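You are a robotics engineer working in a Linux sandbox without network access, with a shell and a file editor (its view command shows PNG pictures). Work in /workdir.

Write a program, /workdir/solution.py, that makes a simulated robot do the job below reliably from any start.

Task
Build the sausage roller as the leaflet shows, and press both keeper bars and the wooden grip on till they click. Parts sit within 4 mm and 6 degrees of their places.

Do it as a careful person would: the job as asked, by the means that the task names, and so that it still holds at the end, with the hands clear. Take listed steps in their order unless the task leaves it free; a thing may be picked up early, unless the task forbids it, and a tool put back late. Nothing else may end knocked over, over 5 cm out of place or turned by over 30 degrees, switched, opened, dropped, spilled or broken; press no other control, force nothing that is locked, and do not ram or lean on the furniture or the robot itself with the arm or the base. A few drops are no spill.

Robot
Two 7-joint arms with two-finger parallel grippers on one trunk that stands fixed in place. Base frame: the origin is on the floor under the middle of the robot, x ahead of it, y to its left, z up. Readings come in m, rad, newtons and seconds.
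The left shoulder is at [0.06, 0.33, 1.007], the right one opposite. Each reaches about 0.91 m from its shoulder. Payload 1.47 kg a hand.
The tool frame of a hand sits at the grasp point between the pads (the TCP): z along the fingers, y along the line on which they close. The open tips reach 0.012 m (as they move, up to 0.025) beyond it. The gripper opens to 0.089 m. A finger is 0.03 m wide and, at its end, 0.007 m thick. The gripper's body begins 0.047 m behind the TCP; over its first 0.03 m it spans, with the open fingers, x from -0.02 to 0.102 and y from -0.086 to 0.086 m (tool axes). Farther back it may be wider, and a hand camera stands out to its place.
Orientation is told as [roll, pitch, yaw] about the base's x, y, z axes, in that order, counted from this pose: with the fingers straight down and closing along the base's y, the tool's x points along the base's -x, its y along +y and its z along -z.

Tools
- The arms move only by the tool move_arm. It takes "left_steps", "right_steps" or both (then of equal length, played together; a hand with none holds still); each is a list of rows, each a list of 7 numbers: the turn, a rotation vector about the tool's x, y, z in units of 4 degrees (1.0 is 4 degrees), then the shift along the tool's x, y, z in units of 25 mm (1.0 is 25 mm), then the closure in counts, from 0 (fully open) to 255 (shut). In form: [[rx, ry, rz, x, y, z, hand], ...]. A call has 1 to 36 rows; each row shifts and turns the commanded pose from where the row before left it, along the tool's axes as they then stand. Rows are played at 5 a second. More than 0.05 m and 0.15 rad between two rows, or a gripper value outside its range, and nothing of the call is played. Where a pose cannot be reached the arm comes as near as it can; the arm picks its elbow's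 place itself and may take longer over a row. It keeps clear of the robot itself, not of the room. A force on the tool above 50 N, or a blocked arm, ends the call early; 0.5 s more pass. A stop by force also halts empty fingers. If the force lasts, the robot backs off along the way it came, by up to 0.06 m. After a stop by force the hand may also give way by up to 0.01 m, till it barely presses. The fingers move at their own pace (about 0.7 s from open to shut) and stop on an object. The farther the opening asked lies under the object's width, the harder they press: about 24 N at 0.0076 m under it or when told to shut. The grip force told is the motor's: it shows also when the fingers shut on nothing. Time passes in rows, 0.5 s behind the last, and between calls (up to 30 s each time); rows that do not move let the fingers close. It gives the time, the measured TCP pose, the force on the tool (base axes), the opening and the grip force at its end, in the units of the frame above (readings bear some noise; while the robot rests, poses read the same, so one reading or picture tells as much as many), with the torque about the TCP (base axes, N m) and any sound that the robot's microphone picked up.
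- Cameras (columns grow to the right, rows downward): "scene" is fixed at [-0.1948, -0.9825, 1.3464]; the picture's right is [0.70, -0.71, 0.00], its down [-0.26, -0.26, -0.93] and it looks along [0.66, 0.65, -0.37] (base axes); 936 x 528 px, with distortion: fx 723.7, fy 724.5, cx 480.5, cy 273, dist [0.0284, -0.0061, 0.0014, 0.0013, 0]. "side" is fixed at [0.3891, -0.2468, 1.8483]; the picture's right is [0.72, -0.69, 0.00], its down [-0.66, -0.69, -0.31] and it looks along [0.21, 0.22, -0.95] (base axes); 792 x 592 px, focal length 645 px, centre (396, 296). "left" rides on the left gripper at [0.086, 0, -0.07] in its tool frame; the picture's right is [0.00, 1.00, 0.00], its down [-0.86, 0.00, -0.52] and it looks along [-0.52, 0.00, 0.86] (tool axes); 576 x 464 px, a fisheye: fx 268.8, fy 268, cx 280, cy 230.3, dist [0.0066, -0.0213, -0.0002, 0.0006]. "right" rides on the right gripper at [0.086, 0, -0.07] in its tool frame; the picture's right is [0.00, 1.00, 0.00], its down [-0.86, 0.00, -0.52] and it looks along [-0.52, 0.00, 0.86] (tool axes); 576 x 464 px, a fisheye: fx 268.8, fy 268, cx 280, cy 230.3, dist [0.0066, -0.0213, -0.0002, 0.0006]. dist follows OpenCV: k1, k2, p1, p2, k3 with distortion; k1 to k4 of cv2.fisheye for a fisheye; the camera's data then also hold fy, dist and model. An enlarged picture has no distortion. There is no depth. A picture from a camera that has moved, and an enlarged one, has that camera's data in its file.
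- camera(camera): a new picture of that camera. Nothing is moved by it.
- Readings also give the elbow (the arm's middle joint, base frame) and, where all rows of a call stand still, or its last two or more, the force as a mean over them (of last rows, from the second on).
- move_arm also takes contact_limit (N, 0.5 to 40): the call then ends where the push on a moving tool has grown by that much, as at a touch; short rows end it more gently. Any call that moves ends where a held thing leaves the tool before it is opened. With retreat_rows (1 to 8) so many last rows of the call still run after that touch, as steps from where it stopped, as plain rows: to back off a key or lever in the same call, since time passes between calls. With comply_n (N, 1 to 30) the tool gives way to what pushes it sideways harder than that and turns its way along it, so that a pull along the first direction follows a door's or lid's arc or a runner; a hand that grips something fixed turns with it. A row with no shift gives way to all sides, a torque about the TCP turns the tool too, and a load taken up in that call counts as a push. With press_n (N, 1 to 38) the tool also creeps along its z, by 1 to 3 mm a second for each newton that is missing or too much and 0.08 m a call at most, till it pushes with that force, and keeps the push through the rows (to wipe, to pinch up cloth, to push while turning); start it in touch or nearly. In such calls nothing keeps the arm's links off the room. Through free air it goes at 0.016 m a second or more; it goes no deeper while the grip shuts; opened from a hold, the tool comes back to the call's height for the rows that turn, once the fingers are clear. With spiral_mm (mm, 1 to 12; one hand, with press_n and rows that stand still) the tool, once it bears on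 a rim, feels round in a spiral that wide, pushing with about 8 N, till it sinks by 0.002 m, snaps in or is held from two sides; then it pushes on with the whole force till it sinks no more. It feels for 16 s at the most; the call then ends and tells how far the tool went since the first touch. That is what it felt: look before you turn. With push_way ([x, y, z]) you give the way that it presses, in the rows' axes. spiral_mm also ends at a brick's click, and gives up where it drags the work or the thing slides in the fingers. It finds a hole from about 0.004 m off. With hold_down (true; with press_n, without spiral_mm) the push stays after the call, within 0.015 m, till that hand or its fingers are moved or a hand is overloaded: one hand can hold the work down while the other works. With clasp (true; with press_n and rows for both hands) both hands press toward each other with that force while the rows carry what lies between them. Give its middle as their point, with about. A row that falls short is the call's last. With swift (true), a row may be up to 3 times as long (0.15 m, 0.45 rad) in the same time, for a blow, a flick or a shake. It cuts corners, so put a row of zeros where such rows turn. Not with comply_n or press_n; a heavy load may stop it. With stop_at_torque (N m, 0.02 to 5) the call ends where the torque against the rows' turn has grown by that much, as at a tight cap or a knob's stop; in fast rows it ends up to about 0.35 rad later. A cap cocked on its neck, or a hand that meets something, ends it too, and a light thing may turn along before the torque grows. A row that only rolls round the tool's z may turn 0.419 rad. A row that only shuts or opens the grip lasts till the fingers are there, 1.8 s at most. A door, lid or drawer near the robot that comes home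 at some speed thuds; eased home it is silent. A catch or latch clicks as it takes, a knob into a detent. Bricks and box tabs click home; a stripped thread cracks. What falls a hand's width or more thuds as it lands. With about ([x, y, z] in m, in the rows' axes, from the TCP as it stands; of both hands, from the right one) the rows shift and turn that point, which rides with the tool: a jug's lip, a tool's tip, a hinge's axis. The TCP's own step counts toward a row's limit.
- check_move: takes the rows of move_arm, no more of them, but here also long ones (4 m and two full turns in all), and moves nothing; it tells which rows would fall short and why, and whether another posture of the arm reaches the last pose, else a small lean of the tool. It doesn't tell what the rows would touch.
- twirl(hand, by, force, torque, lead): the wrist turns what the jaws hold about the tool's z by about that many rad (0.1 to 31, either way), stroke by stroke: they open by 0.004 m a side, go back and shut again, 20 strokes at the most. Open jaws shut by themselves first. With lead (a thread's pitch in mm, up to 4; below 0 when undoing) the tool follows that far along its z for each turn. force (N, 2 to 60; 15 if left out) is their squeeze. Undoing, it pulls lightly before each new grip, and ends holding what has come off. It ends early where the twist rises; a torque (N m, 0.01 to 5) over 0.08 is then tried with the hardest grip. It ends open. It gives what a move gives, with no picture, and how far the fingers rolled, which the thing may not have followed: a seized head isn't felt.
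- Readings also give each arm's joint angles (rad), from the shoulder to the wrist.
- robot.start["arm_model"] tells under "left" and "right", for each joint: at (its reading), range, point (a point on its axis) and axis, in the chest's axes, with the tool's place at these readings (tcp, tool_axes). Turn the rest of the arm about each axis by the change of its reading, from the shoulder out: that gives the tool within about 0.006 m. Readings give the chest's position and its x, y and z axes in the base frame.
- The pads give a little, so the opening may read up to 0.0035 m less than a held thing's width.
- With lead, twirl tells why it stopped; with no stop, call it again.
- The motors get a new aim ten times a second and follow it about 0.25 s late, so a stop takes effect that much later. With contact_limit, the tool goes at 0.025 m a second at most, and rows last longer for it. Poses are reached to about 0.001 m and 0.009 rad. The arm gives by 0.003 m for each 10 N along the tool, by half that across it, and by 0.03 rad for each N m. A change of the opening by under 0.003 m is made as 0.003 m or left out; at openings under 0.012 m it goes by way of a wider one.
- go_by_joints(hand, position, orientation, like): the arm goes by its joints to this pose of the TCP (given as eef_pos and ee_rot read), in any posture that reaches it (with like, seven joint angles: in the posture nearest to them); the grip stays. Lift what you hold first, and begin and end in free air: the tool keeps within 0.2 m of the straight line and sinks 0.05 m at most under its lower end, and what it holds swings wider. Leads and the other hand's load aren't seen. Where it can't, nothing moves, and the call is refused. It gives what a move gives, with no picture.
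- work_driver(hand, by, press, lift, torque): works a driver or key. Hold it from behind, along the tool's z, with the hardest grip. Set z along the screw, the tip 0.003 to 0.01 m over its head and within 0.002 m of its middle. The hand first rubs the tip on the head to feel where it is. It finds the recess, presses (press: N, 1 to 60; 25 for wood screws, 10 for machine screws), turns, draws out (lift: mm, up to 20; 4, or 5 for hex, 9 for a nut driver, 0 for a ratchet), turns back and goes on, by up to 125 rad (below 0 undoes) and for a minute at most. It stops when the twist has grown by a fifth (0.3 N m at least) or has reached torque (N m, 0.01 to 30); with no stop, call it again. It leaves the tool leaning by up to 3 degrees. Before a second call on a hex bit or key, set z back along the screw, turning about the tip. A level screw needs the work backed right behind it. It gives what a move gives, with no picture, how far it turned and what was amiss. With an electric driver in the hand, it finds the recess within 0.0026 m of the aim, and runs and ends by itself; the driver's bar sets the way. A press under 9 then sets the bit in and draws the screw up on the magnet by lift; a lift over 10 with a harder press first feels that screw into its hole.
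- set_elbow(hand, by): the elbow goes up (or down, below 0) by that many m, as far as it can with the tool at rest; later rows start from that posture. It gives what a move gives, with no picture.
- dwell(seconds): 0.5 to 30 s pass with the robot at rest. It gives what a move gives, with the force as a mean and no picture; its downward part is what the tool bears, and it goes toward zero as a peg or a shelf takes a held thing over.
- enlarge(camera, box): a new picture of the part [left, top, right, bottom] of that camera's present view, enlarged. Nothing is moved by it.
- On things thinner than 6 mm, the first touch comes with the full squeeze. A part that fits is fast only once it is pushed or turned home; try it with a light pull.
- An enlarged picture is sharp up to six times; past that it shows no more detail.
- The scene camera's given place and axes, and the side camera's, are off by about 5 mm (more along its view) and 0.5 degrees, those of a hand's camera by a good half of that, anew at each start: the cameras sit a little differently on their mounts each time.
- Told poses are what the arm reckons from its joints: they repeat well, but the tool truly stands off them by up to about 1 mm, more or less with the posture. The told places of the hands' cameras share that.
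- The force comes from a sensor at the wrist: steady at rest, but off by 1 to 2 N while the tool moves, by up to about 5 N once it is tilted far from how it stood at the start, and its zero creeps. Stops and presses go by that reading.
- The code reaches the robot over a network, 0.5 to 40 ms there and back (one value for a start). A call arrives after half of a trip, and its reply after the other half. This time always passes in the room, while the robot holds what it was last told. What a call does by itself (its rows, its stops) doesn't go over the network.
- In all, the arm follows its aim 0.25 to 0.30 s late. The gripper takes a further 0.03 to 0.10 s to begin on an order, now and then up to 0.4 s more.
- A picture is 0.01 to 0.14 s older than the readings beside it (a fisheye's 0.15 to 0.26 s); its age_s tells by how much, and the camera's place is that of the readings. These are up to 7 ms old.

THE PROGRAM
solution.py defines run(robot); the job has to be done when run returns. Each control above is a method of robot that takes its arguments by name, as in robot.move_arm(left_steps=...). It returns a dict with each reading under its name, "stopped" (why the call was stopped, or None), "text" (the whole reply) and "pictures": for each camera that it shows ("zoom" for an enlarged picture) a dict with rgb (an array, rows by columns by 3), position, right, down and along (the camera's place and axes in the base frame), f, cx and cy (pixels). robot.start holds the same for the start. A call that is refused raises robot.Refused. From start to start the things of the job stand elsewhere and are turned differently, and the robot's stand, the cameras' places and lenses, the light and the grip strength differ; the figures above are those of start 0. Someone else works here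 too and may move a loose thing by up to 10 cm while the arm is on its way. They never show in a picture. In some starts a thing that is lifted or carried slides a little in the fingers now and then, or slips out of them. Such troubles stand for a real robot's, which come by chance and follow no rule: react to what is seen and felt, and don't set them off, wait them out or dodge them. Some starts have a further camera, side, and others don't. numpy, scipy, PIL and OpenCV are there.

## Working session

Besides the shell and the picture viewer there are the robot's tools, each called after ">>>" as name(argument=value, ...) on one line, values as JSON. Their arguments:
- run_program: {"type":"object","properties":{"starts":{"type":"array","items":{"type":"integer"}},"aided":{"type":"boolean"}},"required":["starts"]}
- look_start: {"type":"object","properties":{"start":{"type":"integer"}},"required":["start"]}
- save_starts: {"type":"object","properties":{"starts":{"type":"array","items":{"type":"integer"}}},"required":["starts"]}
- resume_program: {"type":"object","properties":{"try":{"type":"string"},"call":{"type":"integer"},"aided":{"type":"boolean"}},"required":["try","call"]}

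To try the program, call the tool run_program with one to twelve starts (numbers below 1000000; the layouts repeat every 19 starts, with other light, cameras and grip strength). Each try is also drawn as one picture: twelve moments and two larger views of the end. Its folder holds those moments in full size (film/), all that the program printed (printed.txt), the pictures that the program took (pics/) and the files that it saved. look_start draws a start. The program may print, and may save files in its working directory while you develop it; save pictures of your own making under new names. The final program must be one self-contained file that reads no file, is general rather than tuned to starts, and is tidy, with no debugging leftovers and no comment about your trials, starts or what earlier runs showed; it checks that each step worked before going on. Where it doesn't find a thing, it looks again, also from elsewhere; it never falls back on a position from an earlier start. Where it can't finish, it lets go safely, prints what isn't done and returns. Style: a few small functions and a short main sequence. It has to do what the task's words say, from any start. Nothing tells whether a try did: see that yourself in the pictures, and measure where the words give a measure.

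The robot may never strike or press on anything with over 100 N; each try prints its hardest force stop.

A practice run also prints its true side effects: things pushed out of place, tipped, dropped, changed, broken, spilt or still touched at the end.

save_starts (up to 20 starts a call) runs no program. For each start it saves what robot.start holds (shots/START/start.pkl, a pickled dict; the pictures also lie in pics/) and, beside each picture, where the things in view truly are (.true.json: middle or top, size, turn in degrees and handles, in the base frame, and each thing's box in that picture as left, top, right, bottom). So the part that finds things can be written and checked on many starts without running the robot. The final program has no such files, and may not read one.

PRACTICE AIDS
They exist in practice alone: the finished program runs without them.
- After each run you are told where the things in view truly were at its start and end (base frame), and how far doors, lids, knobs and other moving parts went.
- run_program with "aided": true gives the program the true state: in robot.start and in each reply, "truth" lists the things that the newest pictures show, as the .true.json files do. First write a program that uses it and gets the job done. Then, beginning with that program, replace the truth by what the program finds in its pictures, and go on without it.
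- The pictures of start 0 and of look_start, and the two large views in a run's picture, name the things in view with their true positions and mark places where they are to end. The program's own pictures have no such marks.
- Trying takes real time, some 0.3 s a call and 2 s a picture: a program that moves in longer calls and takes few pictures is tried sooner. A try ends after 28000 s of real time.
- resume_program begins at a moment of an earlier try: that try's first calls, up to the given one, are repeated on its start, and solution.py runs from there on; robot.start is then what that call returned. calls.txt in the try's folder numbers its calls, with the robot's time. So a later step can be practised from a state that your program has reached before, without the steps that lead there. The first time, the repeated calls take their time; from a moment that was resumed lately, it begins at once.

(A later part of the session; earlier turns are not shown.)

View /workdir/tmp/side0.png

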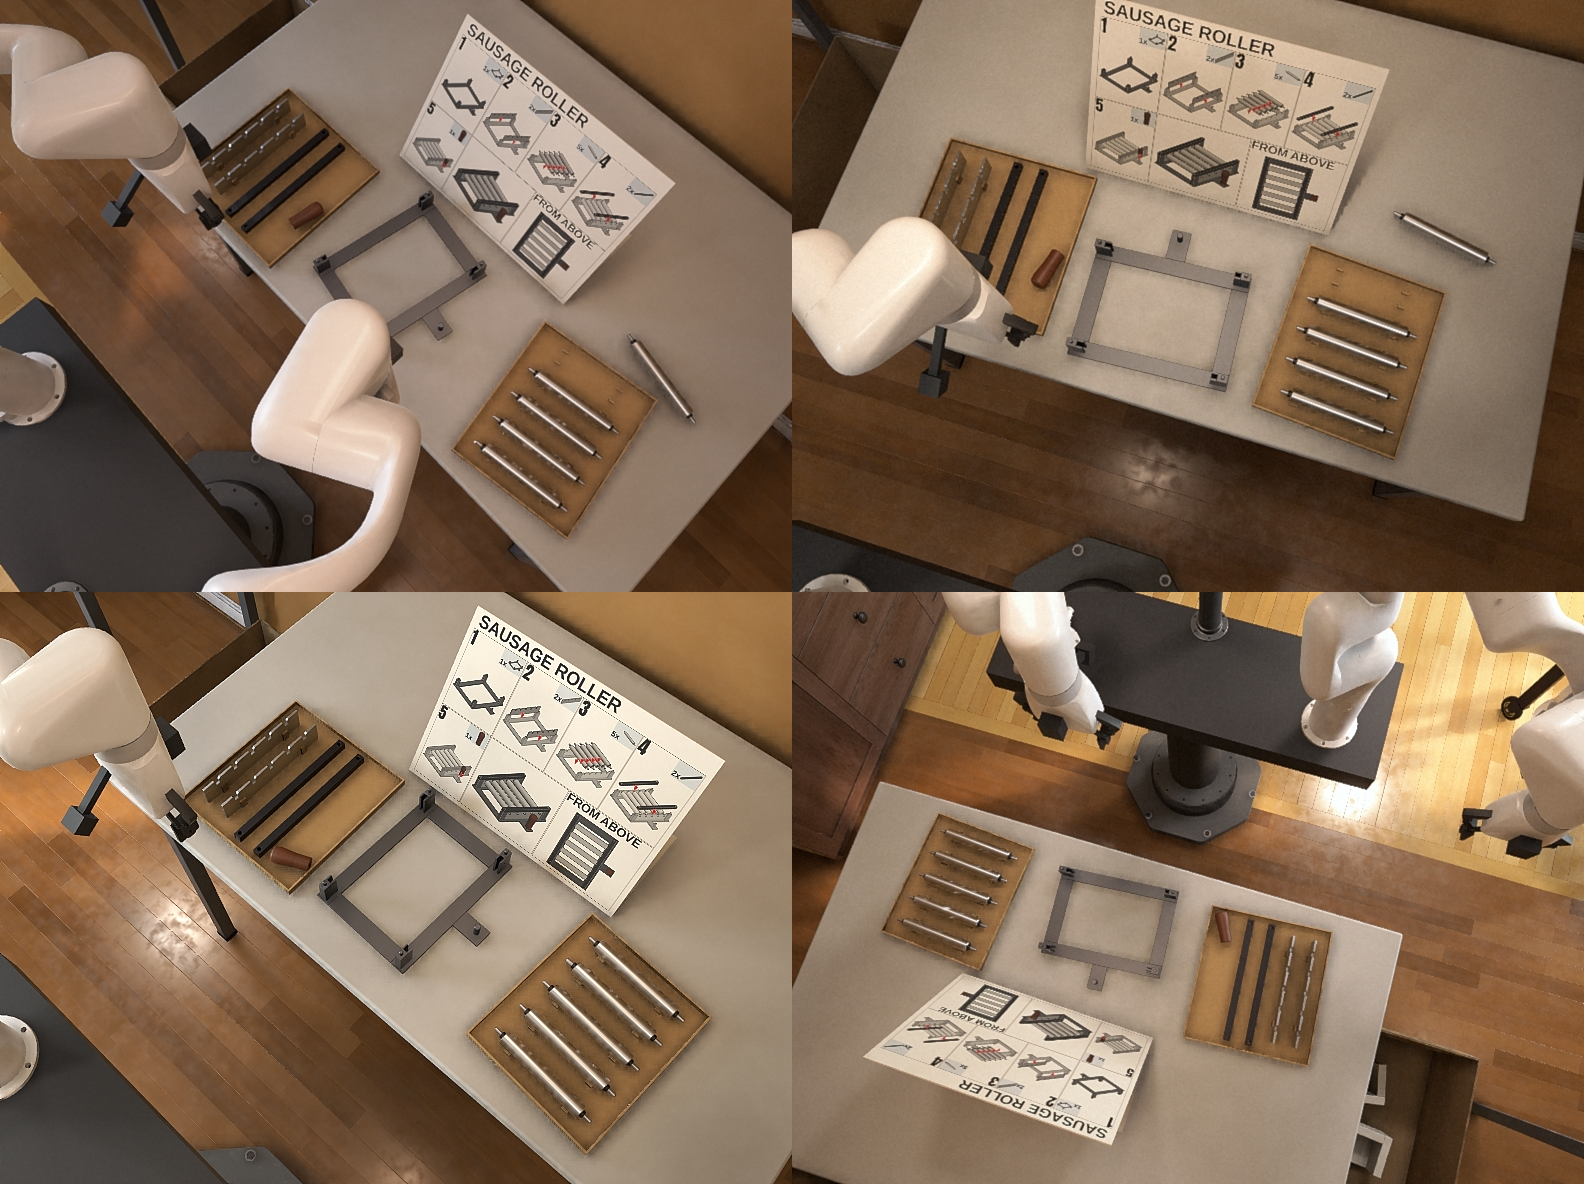

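View /workdir/tmp/side4.png

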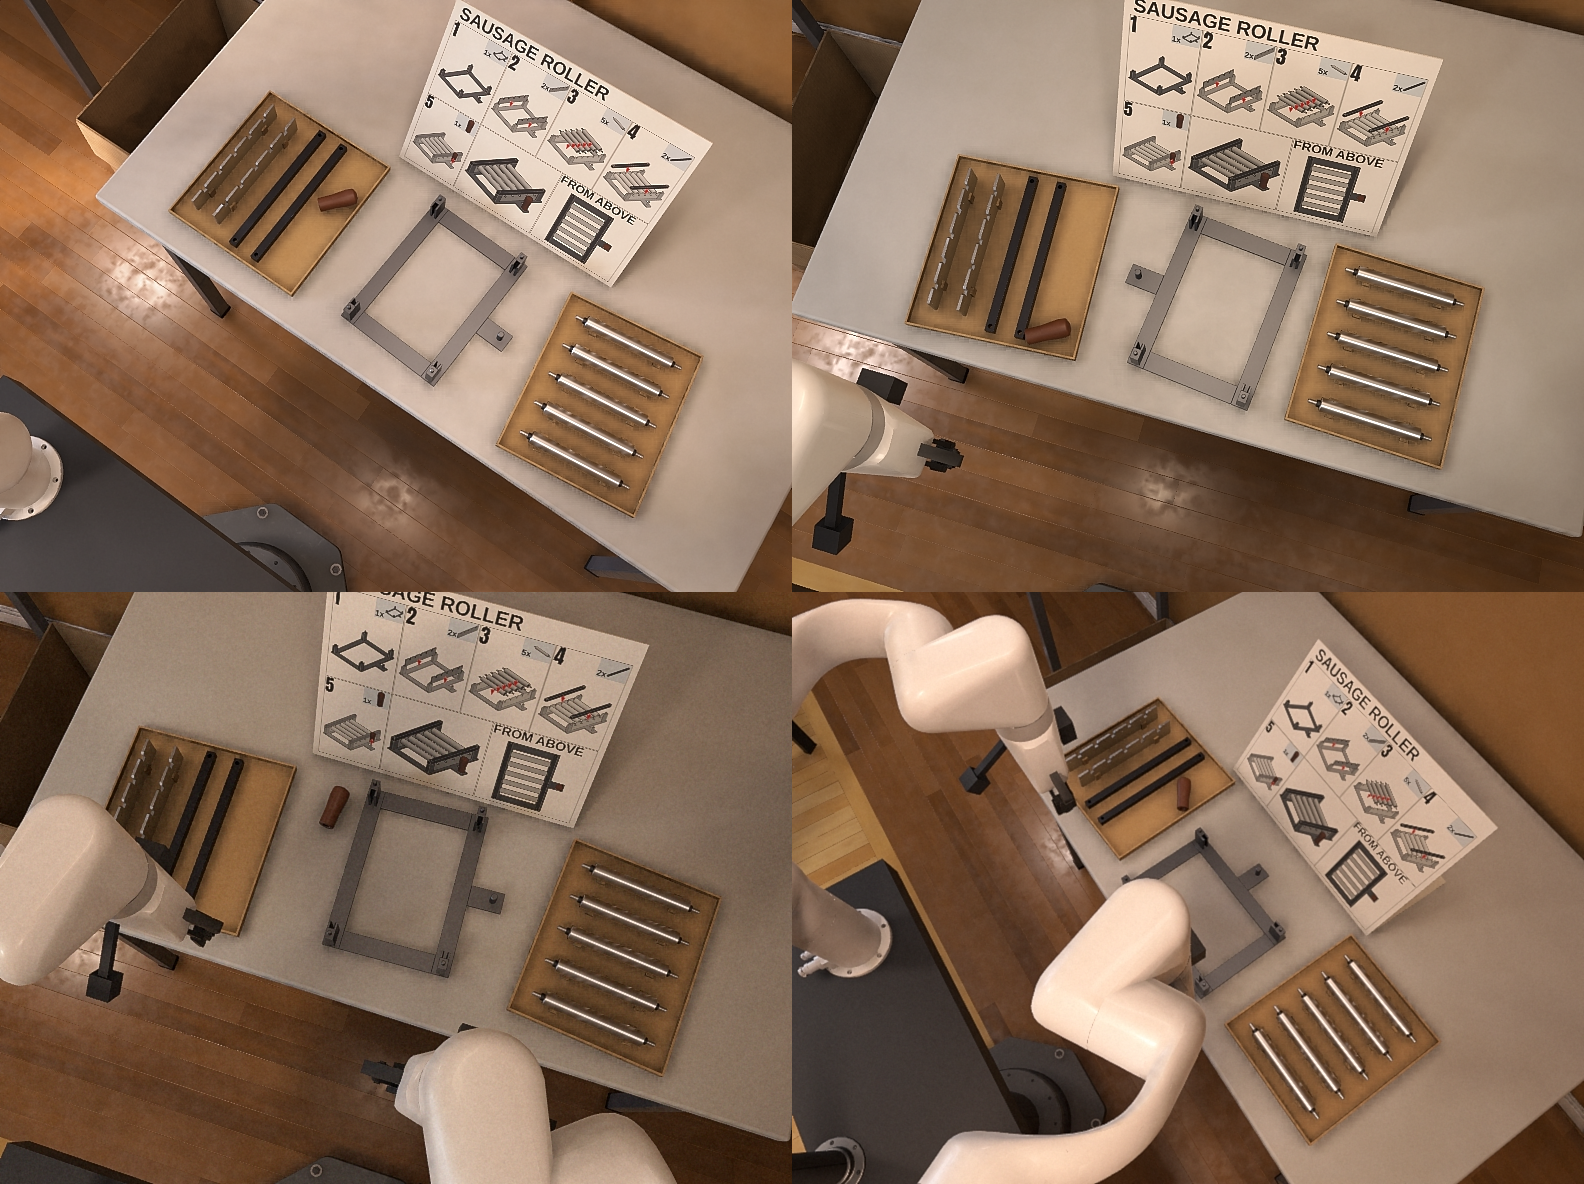

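View /workdir/tmp/side8.png

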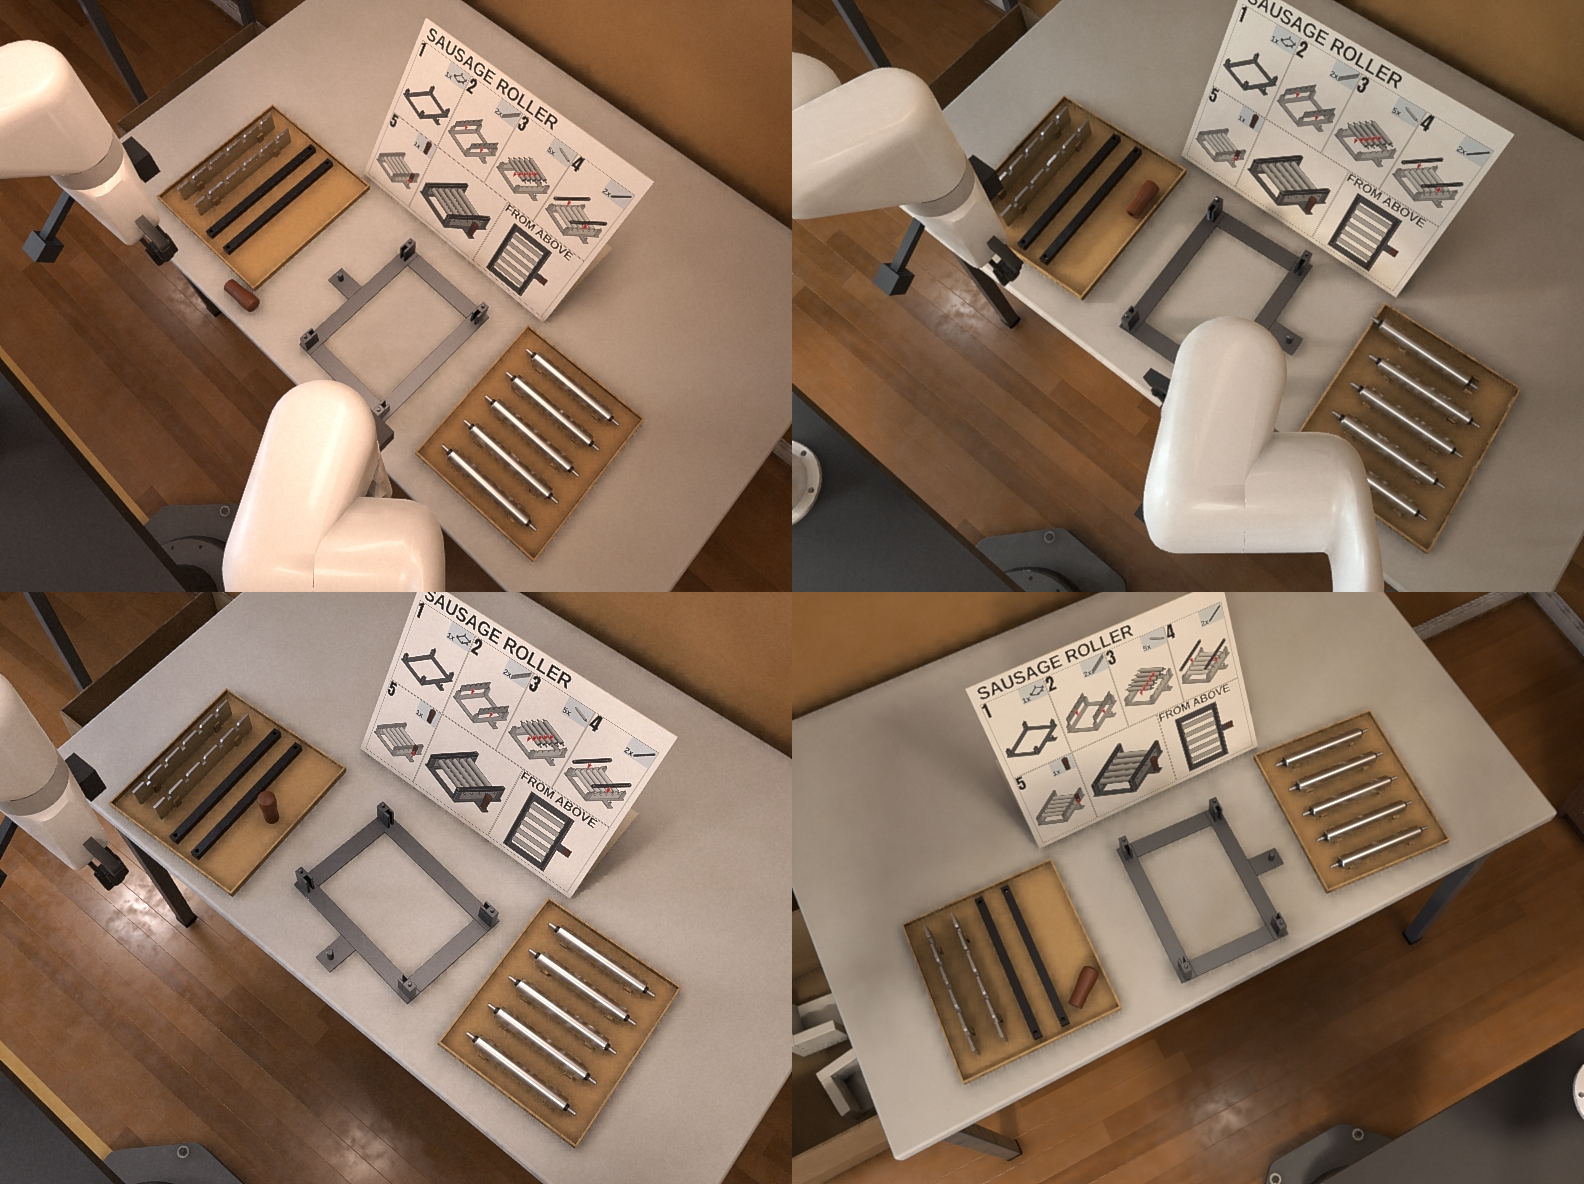

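View /workdir/tmp/side12.png

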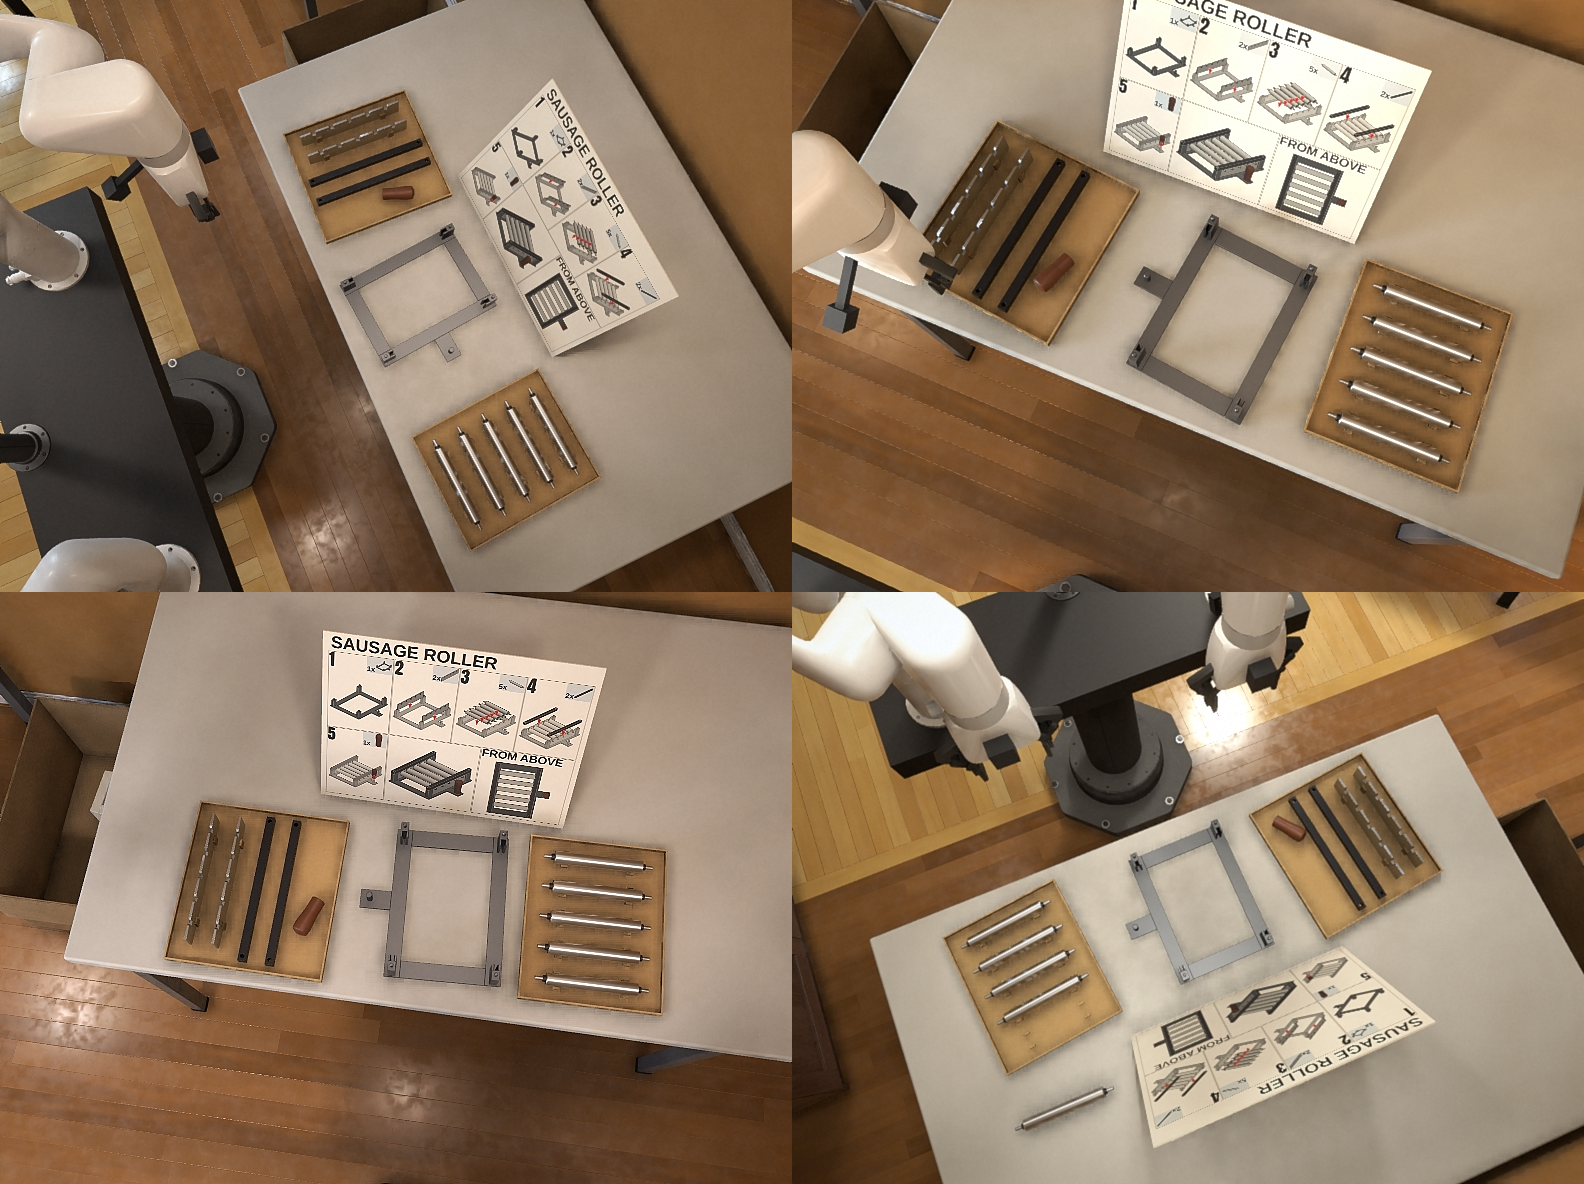

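View /workdir/tmp/side16.png

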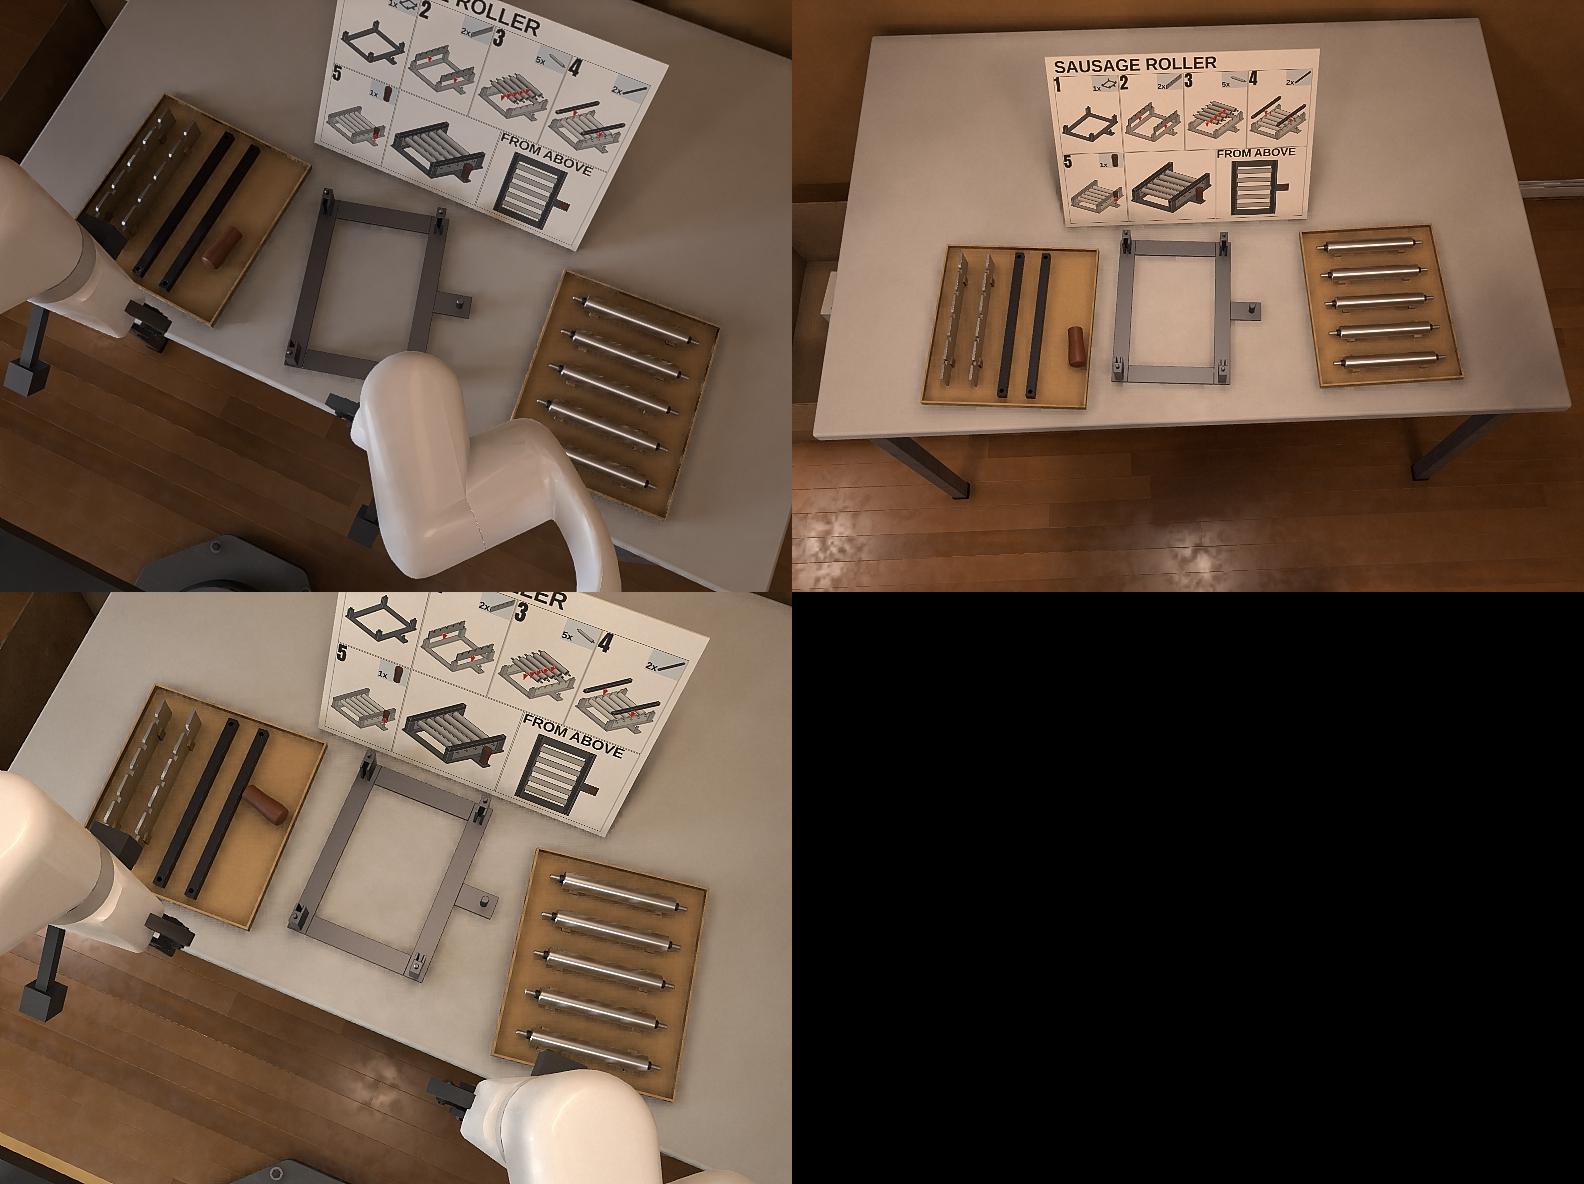

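```bash
cd /workdir; cat > solution.py <<'E'
import numpy as np, cv2, pickle
def run(robot):
    boxes={'leaf1':[320,0,500,110],'leaf2':[480,30,660,160],'leaf3':[320,90,500,220],'leaf4':[440,110,620,250],
           'frame':[320,190,540,420],'post1':[380,195,430,240],'post2':[485,235,535,280],'post3':[325,335,375,380],'post4':[425,370,475,415],'tab':[325,250,385,300],
           'tray':[110,150,330,370],'grip':[190,295,290,360],'rail':[125,240,205,320],'rail2':[155,165,265,245],'rollers':[490,240,700,470],'roll1':[510,380,650,450]}
    for n,b in boxes.items():
        r=robot.enlarge(camera='side',box=b)
        p=r['pictures']['zoom']
        print(n,{k:(v.shape if k=='rgb' else v) for k,v in p.items()})
        cv2.imwrite(f'z_{n}.png',p['rgb'][:,:,::-1])
    print(r['text'])
    print(r.keys())
E
```

```text
(no output)
```

>>> run_program(starts=[5], aided=true)

```text
start 5: the program ran to its end; ended at 1 s after 16 calls; force stops 0; side effects: none; picture: runs/002_start5/film.png
truly, at the start (base frame, m): sausage roller frame middle [0.714, 0.001, 0.767], turned 84.0 degrees; notched side rail middle [0.701, 0.389, 0.764], turned 4.0 degrees; notched side rail middle [0.704, 0.344, 0.764], turned 4.0 degrees; steel roller middle [0.607, -0.276, 0.755], turned -92.0 degrees; steel roller middle [0.659, -0.277, 0.755], turned -92.0 degrees; steel roller middle [0.711, -0.279, 0.755], turned -92.0 degrees; steel roller middle [0.763, -0.281, 0.755], turned -92.0 degrees; steel roller middle [0.815, -0.283, 0.755], turned -92.0 degrees; black keeper bar middle [0.707, 0.299, 0.751], turned -86.0 degrees; black keeper bar middle [0.71, 0.254, 0.751], turned -86.0 degrees; wooden roller grip middle [0.605, 0.206, 0.758], turned 33.0 degrees
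truly, at the end (base frame, m): sausage roller frame middle [0.714, 0.001, 0.767], turned 84.0 degrees; notched side rail middle [0.701, 0.389, 0.764], turned 4.0 degrees; notched side rail middle [0.704, 0.344, 0.764], turned 4.0 degrees; steel roller middle [0.607, -0.276, 0.755], turned -92.0 degrees; steel roller middle [0.659, -0.277, 0.755], turned -92.0 degrees; steel roller middle [0.711, -0.279, 0.755], turned -92.0 degrees; steel roller middle [0.763, -0.281, 0.755], turned -92.0 degrees; steel roller middle [0.815, -0.283, 0.755], turned -92.0 degrees; black keeper bar middle [0.707, 0.299, 0.751], turned -86.0 degrees; black keeper bar middle [0.71, 0.254, 0.751], turned -86.0 degrees; wooden roller grip middle [0.605, 0.206, 0.758], turned 33.0 degrees
8 ]), 'right': array([ 0.2731, -0.962 ,  0.    ]), 'down': array([-0.9253, -0.2627, -0.2734]), 'along': array([ 0.263 ,  0.0747, -0.9619]), 'f': 10698.8, 'cx': 1001.2, 'cy': -513.1, 'age_s': 0.039, 'rgb': (592, 792, 3)}
post4 {'position': array([ 0.3978, -0.0715,  1.918 ]), 'right': array([ 0.2731, -0.962 ,  0.    ]), 'down': array([-0.9253, -0.2627, -0.2734]), 'along': array([ 0.263 ,  0.0747, -0.9619]), 'f': 10698.8, 'cx': -314.4, 'cy': -973.5, 'age_s': 0.033, 'rgb': (592, 792, 3)}
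tab {'position': array([ 0.3978, -0.0715,  1.918 ]), 'right': array([ 0.2731, -0.962 ,  0.    ]), 'down': array([-0.9253, -0.2627, -0.2734]), 'along': array([ 0.263 ,  0.0747, -0.9619]), 'f': 9628.9, 'cx': 881.4, 'cy': 544.6, 'age_s': 0.026, 'rgb': (592, 792, 3)}
tray {'position': array([ 0.3978, -0.0715,  1.918 ]), 'right': array([ 0.2731, -0.962 ,  0.    ]), 'down': array([-0.9253, -0.2627, -0.2734]), 'along': array([ 0.263 ,  0.0747, -0.9619]), 'f': 2188.4, 'cx': 869.6, 'cy': 392.9, 'age_s': 0.043, 'rgb': (592, 792, 3)}
grip {'position': array([ 0.3978, -0.0715,  1.918 ]), 'right': array([ 0.2731, -0.962 ,  0.    ]), 'down': array([-0.9253, -0.2627, -0.2734]), 'along': array([ 0.263 ,  0.0747, -0.9619]), 'f': 6441.0, 'cx': 1631.5, 'cy': 46.5, 'age_s': 0.036, 'rgb': (592, 792, 3)}
rail {'position': array([ 0.3978, -0.0715,  1.918 ]), 'right': array([ 0.2731, -0.962 ,  0.    ]), 'down': array([-0.9253, -0.2627, -0.2734]), 'along': array([ 0.263 ,  0.0747, -0.9619]), 'f': 6018.1, 'cx': 2105.4, 'cy': 414.4, 'age_s': 0.039, 'rgb': (592, 792, 3)}
rail2 {'position': array([ 0.3978, -0.0715,  1.918 ]), 'right': array([ 0.2731, -0.962 ,  0.    ]), 'down': array([-0.9253, -0.2627, -0.2734]), 'along': array([ 0.263 ,  0.0747, -0.9619]), 'f': 5855.4, 'cx': 1735.2, 'cy': 951.2, 'age_s': 0.033, 'rgb': (592, 792, 3)}
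rollers {'position': array([ 0.3978, -0.0715,  1.918 ]), 'right': array([ 0.2731, -0.962 ,  0.    ]), 'down': array([-0.9253, -0.2627, -0.2734]), 'along': array([ 0.263 ,  0.0747, -0.9619]), 'f': 2093.2, 'cx': -116.2, 'cy': 144.1, 'age_s': 0.026, 'rgb': (592, 792, 3)}
roll1 {'position': array([ 0.3978, -0.0715,  1.918 ]), 'right': array([ 0.2731, -0.962 ,  0.    ]), 'down': array([-0.9253, -0.2627, -0.2734]), 'along': array([ 0.263 ,  0.0747, -0.9619]), 'f': 4600.7, 'cx': -644.9, 'cy': -377.2, 'age_s': 0.019, 'rgb': (592, 792, 3)}
5.66 times; it has an f, cx and cy of its own
dict_keys(['stopped', 'text', '5.66 times; it has an f, cx and cy of its own', 'truth', 'pictures'])
```

```bash
cd /workdir; ls runs/002_start5 runs/002_start5/*/ | head -80; cat > mont.py <<'E'
import sys,cv2,numpy as np
# usage: mont.py out cols width files...
out,cols,w=sys.argv[1],int(sys.argv[2]),int(sys.argv[3])
ims=[cv2.imread(f) for f in sys.argv[4:]]
ims=[cv2.resize(i,(w,int(round(i.shape[0]*w/i.shape[1]))),interpolation=cv2.INTER_AREA if i.shape[1]>w else cv2.INTER_CUBIC) for i in ims]
h=max(i.shape[0] for i in ims)
ims=[cv2.copyMakeBorder(i,0,h-i.shape[0],0,0,cv2.BORDER_CONSTANT) for i in ims]
for i,f in zip(ims,sys.argv[4:]): cv2.putText(i,f.split('/')[-1],(4,14),0,0.45,(0,255,255),1)
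while len(ims)%cols: ims.append(np.zeros_like(ims[0]))
cv2.imwrite(out,np.vstack([np.hstack(ims[k:k+cols]) for k in range(0,len(ims),cols)]))
E
cd runs/002_start5; F=$(dirname $(find . -name z_leaf1.png)); python3 ../../mont.py ../../tmp/a.png 2 792 $F/z_leaf{1,2,3,4}.png;  python3 ../../mont.py ../../tmp/b.png 3 530 $F/z_{frame,post1,post2,post3,post4,tab}.png; python3 ../../mont.py ../../tmp/c.png 3 530 $F/z_{tray,grip,rail,rail2,rollers,roll1}.png
```

```text
runs/002_start5:
calls.txt
film
film.png
pics
printed.txt
solution.py
z_frame.png
z_grip.png
z_leaf1.png
z_leaf2.png
z_leaf3.png
z_leaf4.png
z_post1.png
z_post2.png
z_post3.png
z_post4.png
z_rail.png
z_rail2.png
z_roll1.png
z_rollers.png
z_tab.png
z_tray.png

runs/002_start5/film/:
00_0s.png
01_0s.png
02_0s.png
03_0s.png
04_0s.png
05_0s.png
06_1s.png
07_1s.png
08_1s.png
09_1s.png
10_1s.png
11_1s.png

runs/002_start5/pics/:
000_left.json
000_left.png
000_right.json
000_right.png
000_scene.json
000_scene.png
000_side.json
000_side.png
001_zoom.json
001_zoom.png
002_zoom.json
002_zoom.png
003_zoom.json
003_zoom.png
004_zoom.json
004_zoom.png
005_zoom.json
005_zoom.png
006_zoom.json
006_zoom.png
007_zoom.json
007_zoom.png
008_zoom.json
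008_zoom.png
009_zoom.json
009_zoom.png
010_zoom.json
010_zoom.png
011_zoom.json
011_zoom.png
012_zoom.json
012_zoom.png
013_zoom.json
013_zoom.png
014_zoom.json
014_zoom.png
015_zoom.json
015_zoom.png
016_zoom.json
016_zoom.png
```

View /workdir/tmp/a.png

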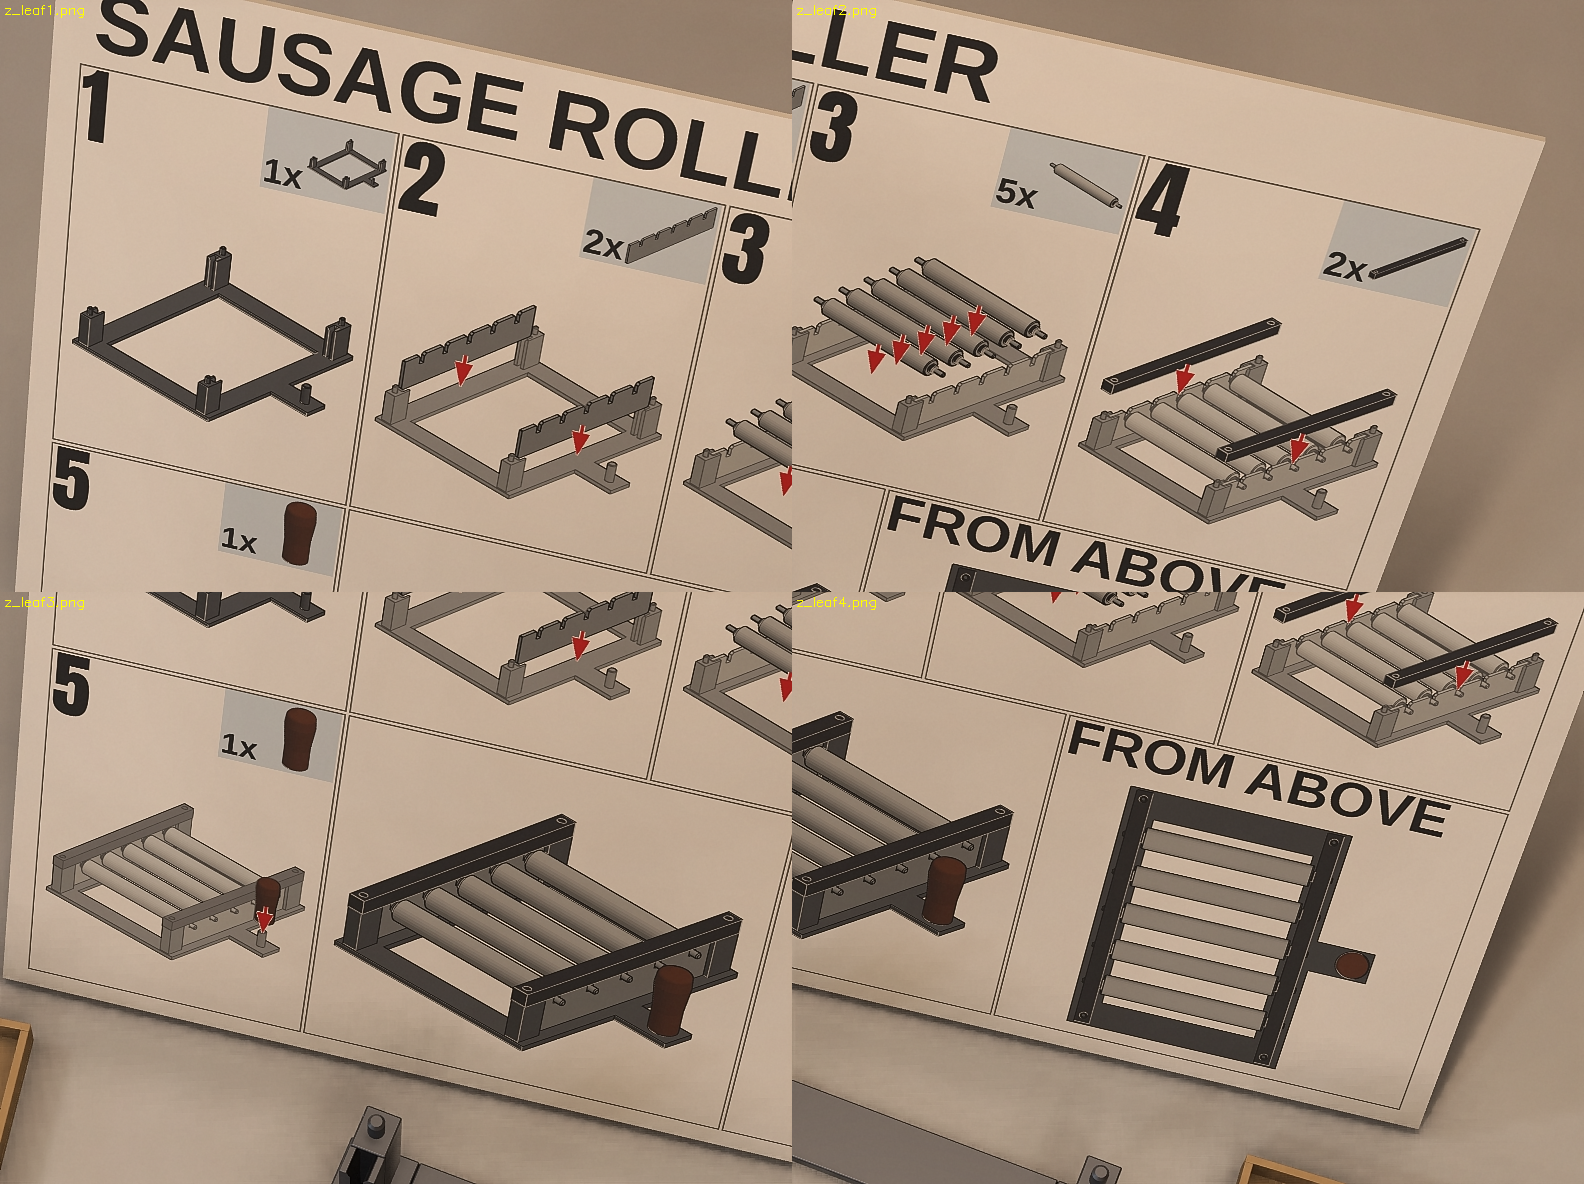

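View /workdir/tmp/b.png

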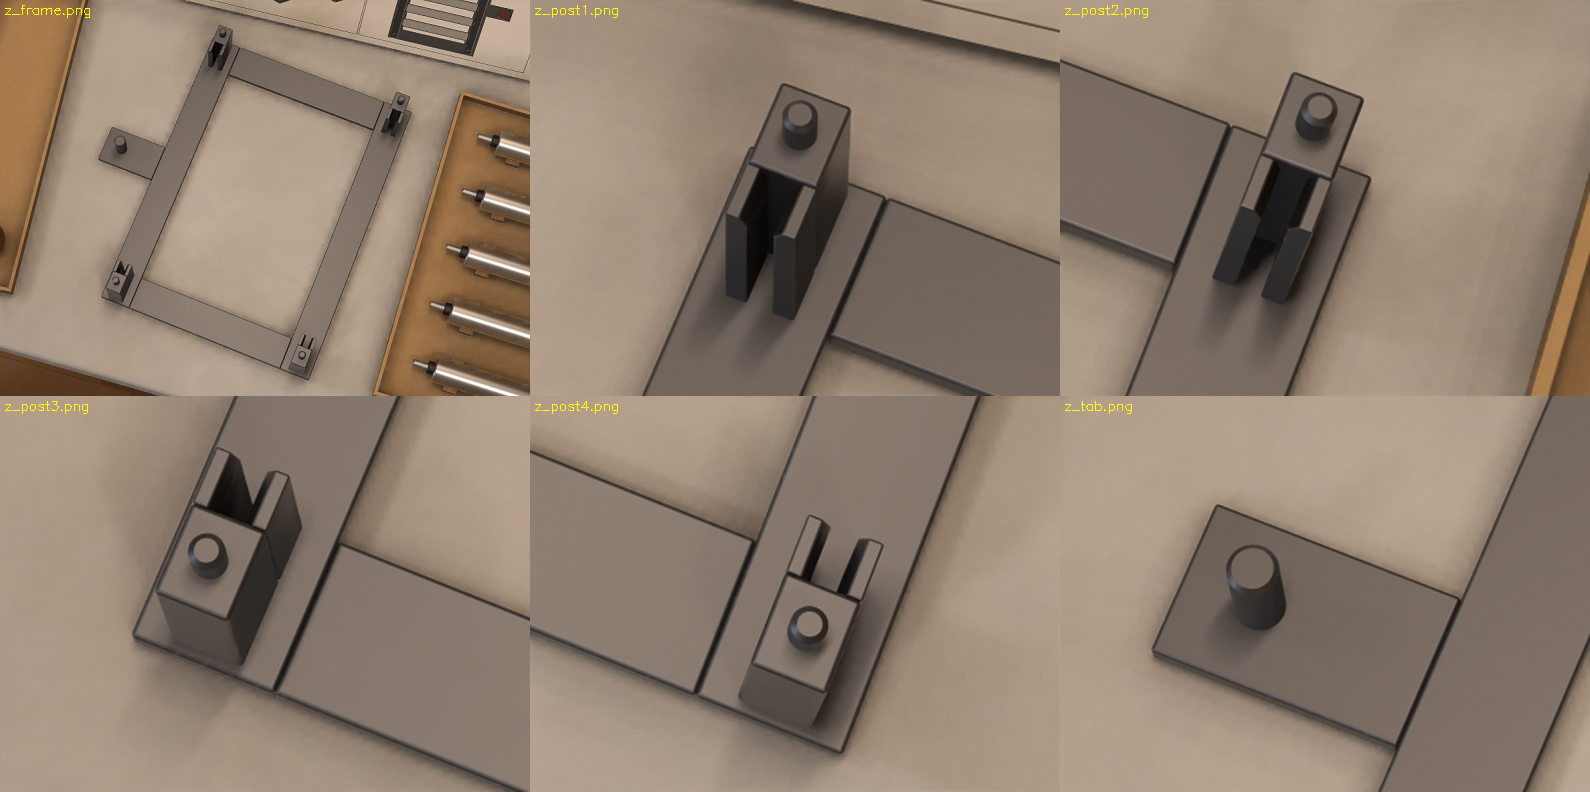

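View /workdir/tmp/c.png

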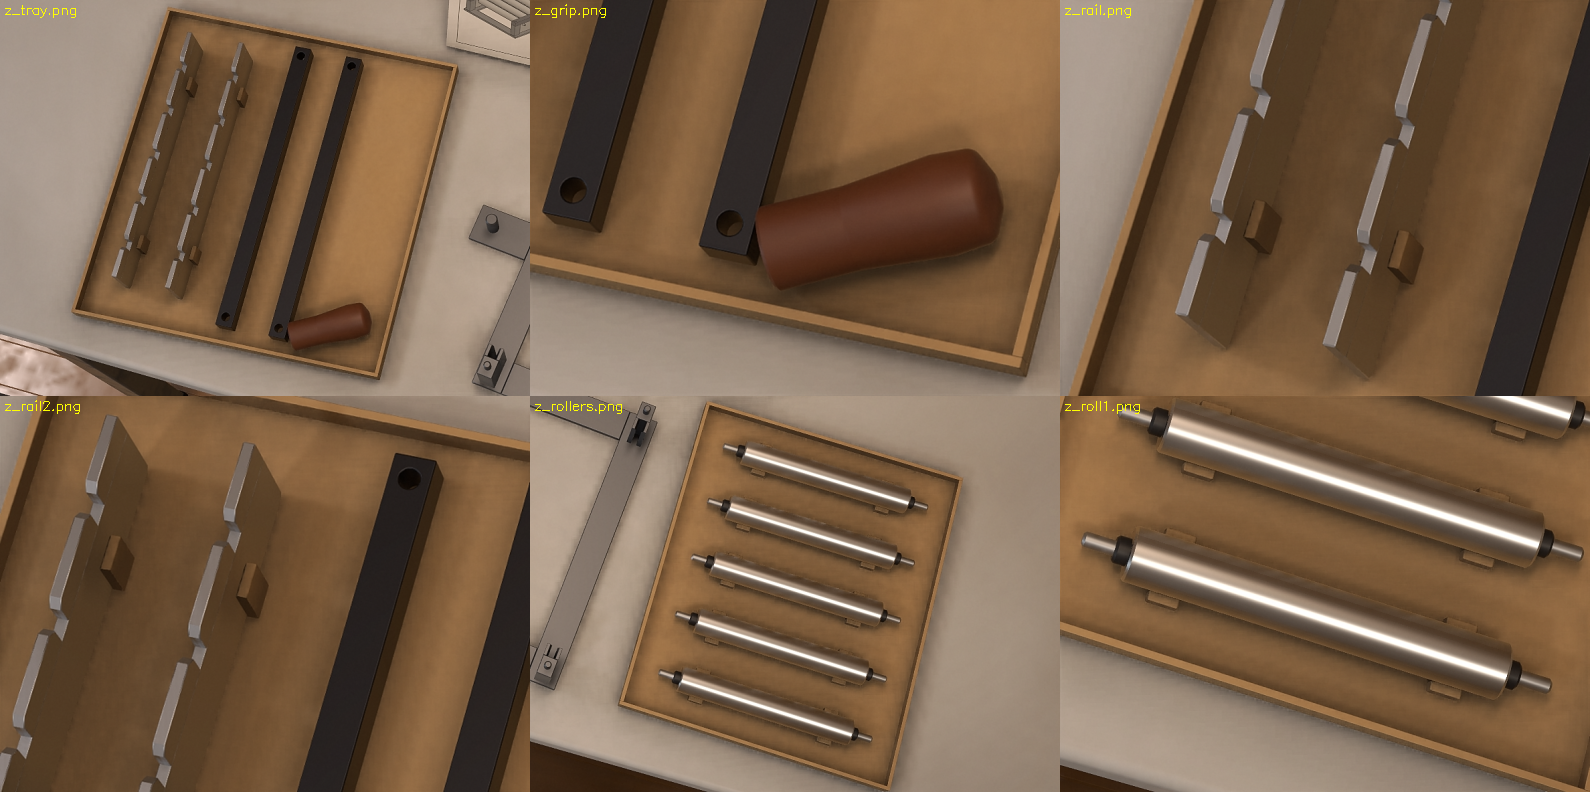

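```bash
cd /workdir
cat > xlib.py <<'E'
import numpy as np, cv2, pickle, time, os
from scipy.spatial.transform import Rotation as Rot
R0=np.diag([-1.,1,-1])
def rot_of(rpy): return Rot.from_euler('xyz',rpy).as_matrix()@R0
def rpy_of(R): return Rot.from_matrix(R@R0).as_euler('xyz').tolist()
def rv(v): return Rot.from_rotvec(v).as_matrix()
def tool(yaw,lean=0,roll=0):
    return rv([0,0,np.radians(yaw)])@R0@rv([0,np.radians(lean),0])@rv([np.radians(roll),0,0])
class X:
    def __init__(s,robot):
        s.r=robot; s.last=robot.start; s.g={'left':0,'right':0}; s.log=[]
    def pose(s,h): return np.array(s.last[h+'_eef_pos']),rot_of(s.last[h+'_ee_rot'])
    def rows(s,h,p,R,step=0.04,ang=0.12):
        p0,Ra=s.pose(h); w=Rot.from_matrix(Ra.T@R).as_rotvec(); d=np.array(p)-p0
        n=max(1,int(np.ceil(max(np.linalg.norm(d)/step,np.linalg.norm(w)/ang))))
        out=[]
        for i in range(n):
            out.append([*(w/n/np.radians(4)),*((Ra@rv(w*i/n)).T@d/n/0.025),s.g[h]])
        return [[float(v) for v in r] for r in out]
    def move(s,h,p,R,g=None,step=0.04,**kw):
        if g is not None: s.g[h]=g
        rows=s.rows(h,p,R,step)
        for k in range(0,len(rows),36):
            t=time.time(); s.last=s.r.move_arm(**{h+'_steps':rows[k:k+36]},**kw)
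        q,Q=s.pose(h)
        print('move',h,'err',((q-p)*1000).round(1),np.degrees(Rot.from_matrix(Q@R.T).as_rotvec()).round(2),s.last['stopped'],'q',s.last[h+'_joint angles'],'F',s.last[h+'_force'],'w',s.last[h+'_grip_width'],'t',s.last['t'],'real %.1f'%(time.time()-t),list(s.last.get('pictures',{})))
        return s.last
    def jump(s,h,p,R,**kw):
        s.last=s.r.go_by_joints(hand=h,position=[float(v) for v in p],orientation=rpy_of(R),**kw)
        q,Q=s.pose(h)
        print('jump',h,'err',((q-p)*1000).round(1),np.degrees(Rot.from_matrix(Q@R.T).as_rotvec()).round(2),s.last['stopped'],'q',s.last[h+'_joint angles'],'t',s.last['t'])
    def snap(s,name,cam,box=None):
        t=time.time()
        r=s.r.camera(camera=cam) if box is None else s.r.enlarge(camera=cam,box=[float(b) for b in box])
        p=dict(r['pictures'][cam if box is None else 'zoom'])
        p['reading']={k:v for k,v in s.last.items() if k not in('pictures','text')}; p['cam']=cam; p['box']=box
        cv2.imwrite(name+'.png',p['rgb'][:,:,::-1]); pickle.dump(p,open(name+'.pkl','wb'))
        print('snap',name,p['rgb'].shape,p['f'],p['cx'],p['cy'],p['along'],'real %.1f'%(time.time()-t))
        return p
E
cat > x1.py <<'E'
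def run(robot):
    x=X(robot)
    print(os.getcwd(), os.path.exists('/workdir/xlib.py'))
    x.move('left',[0.60,0.30,0.95],tool(0))
    print(x.last['text'])
    x.snap('a0','left')
    x.snap('a1','left',[100,100,476,400])
    x.snap('a2','left',[0,0,576,464])
    x.snap('a3','left',[0,200,200,400])
    x.move('left',[0.60,0.30,0.95],tool(0),g=255)
    x.move('left',[0.60,0.30,0.95],tool(0),g=255)
    x.snap('a4','left')
    x.move('left',[0.62,0.10,0.92],tool(-90,0),g=0)
    x.snap('a5','left')
    x.move('left',[0.68,0.0,0.90],tool(-180,-25),g=0)
    x.snap('a6','left')
    x.snap('a7','side')
    x.snap('a8','scene')
    print(robot.check_move(left_steps=[[0,0,0,4,0,0,0],[0,0,0,4,0,0,0]]))
E
cat xlib.py x1.py > solution.py
```

```text
(no output)
```

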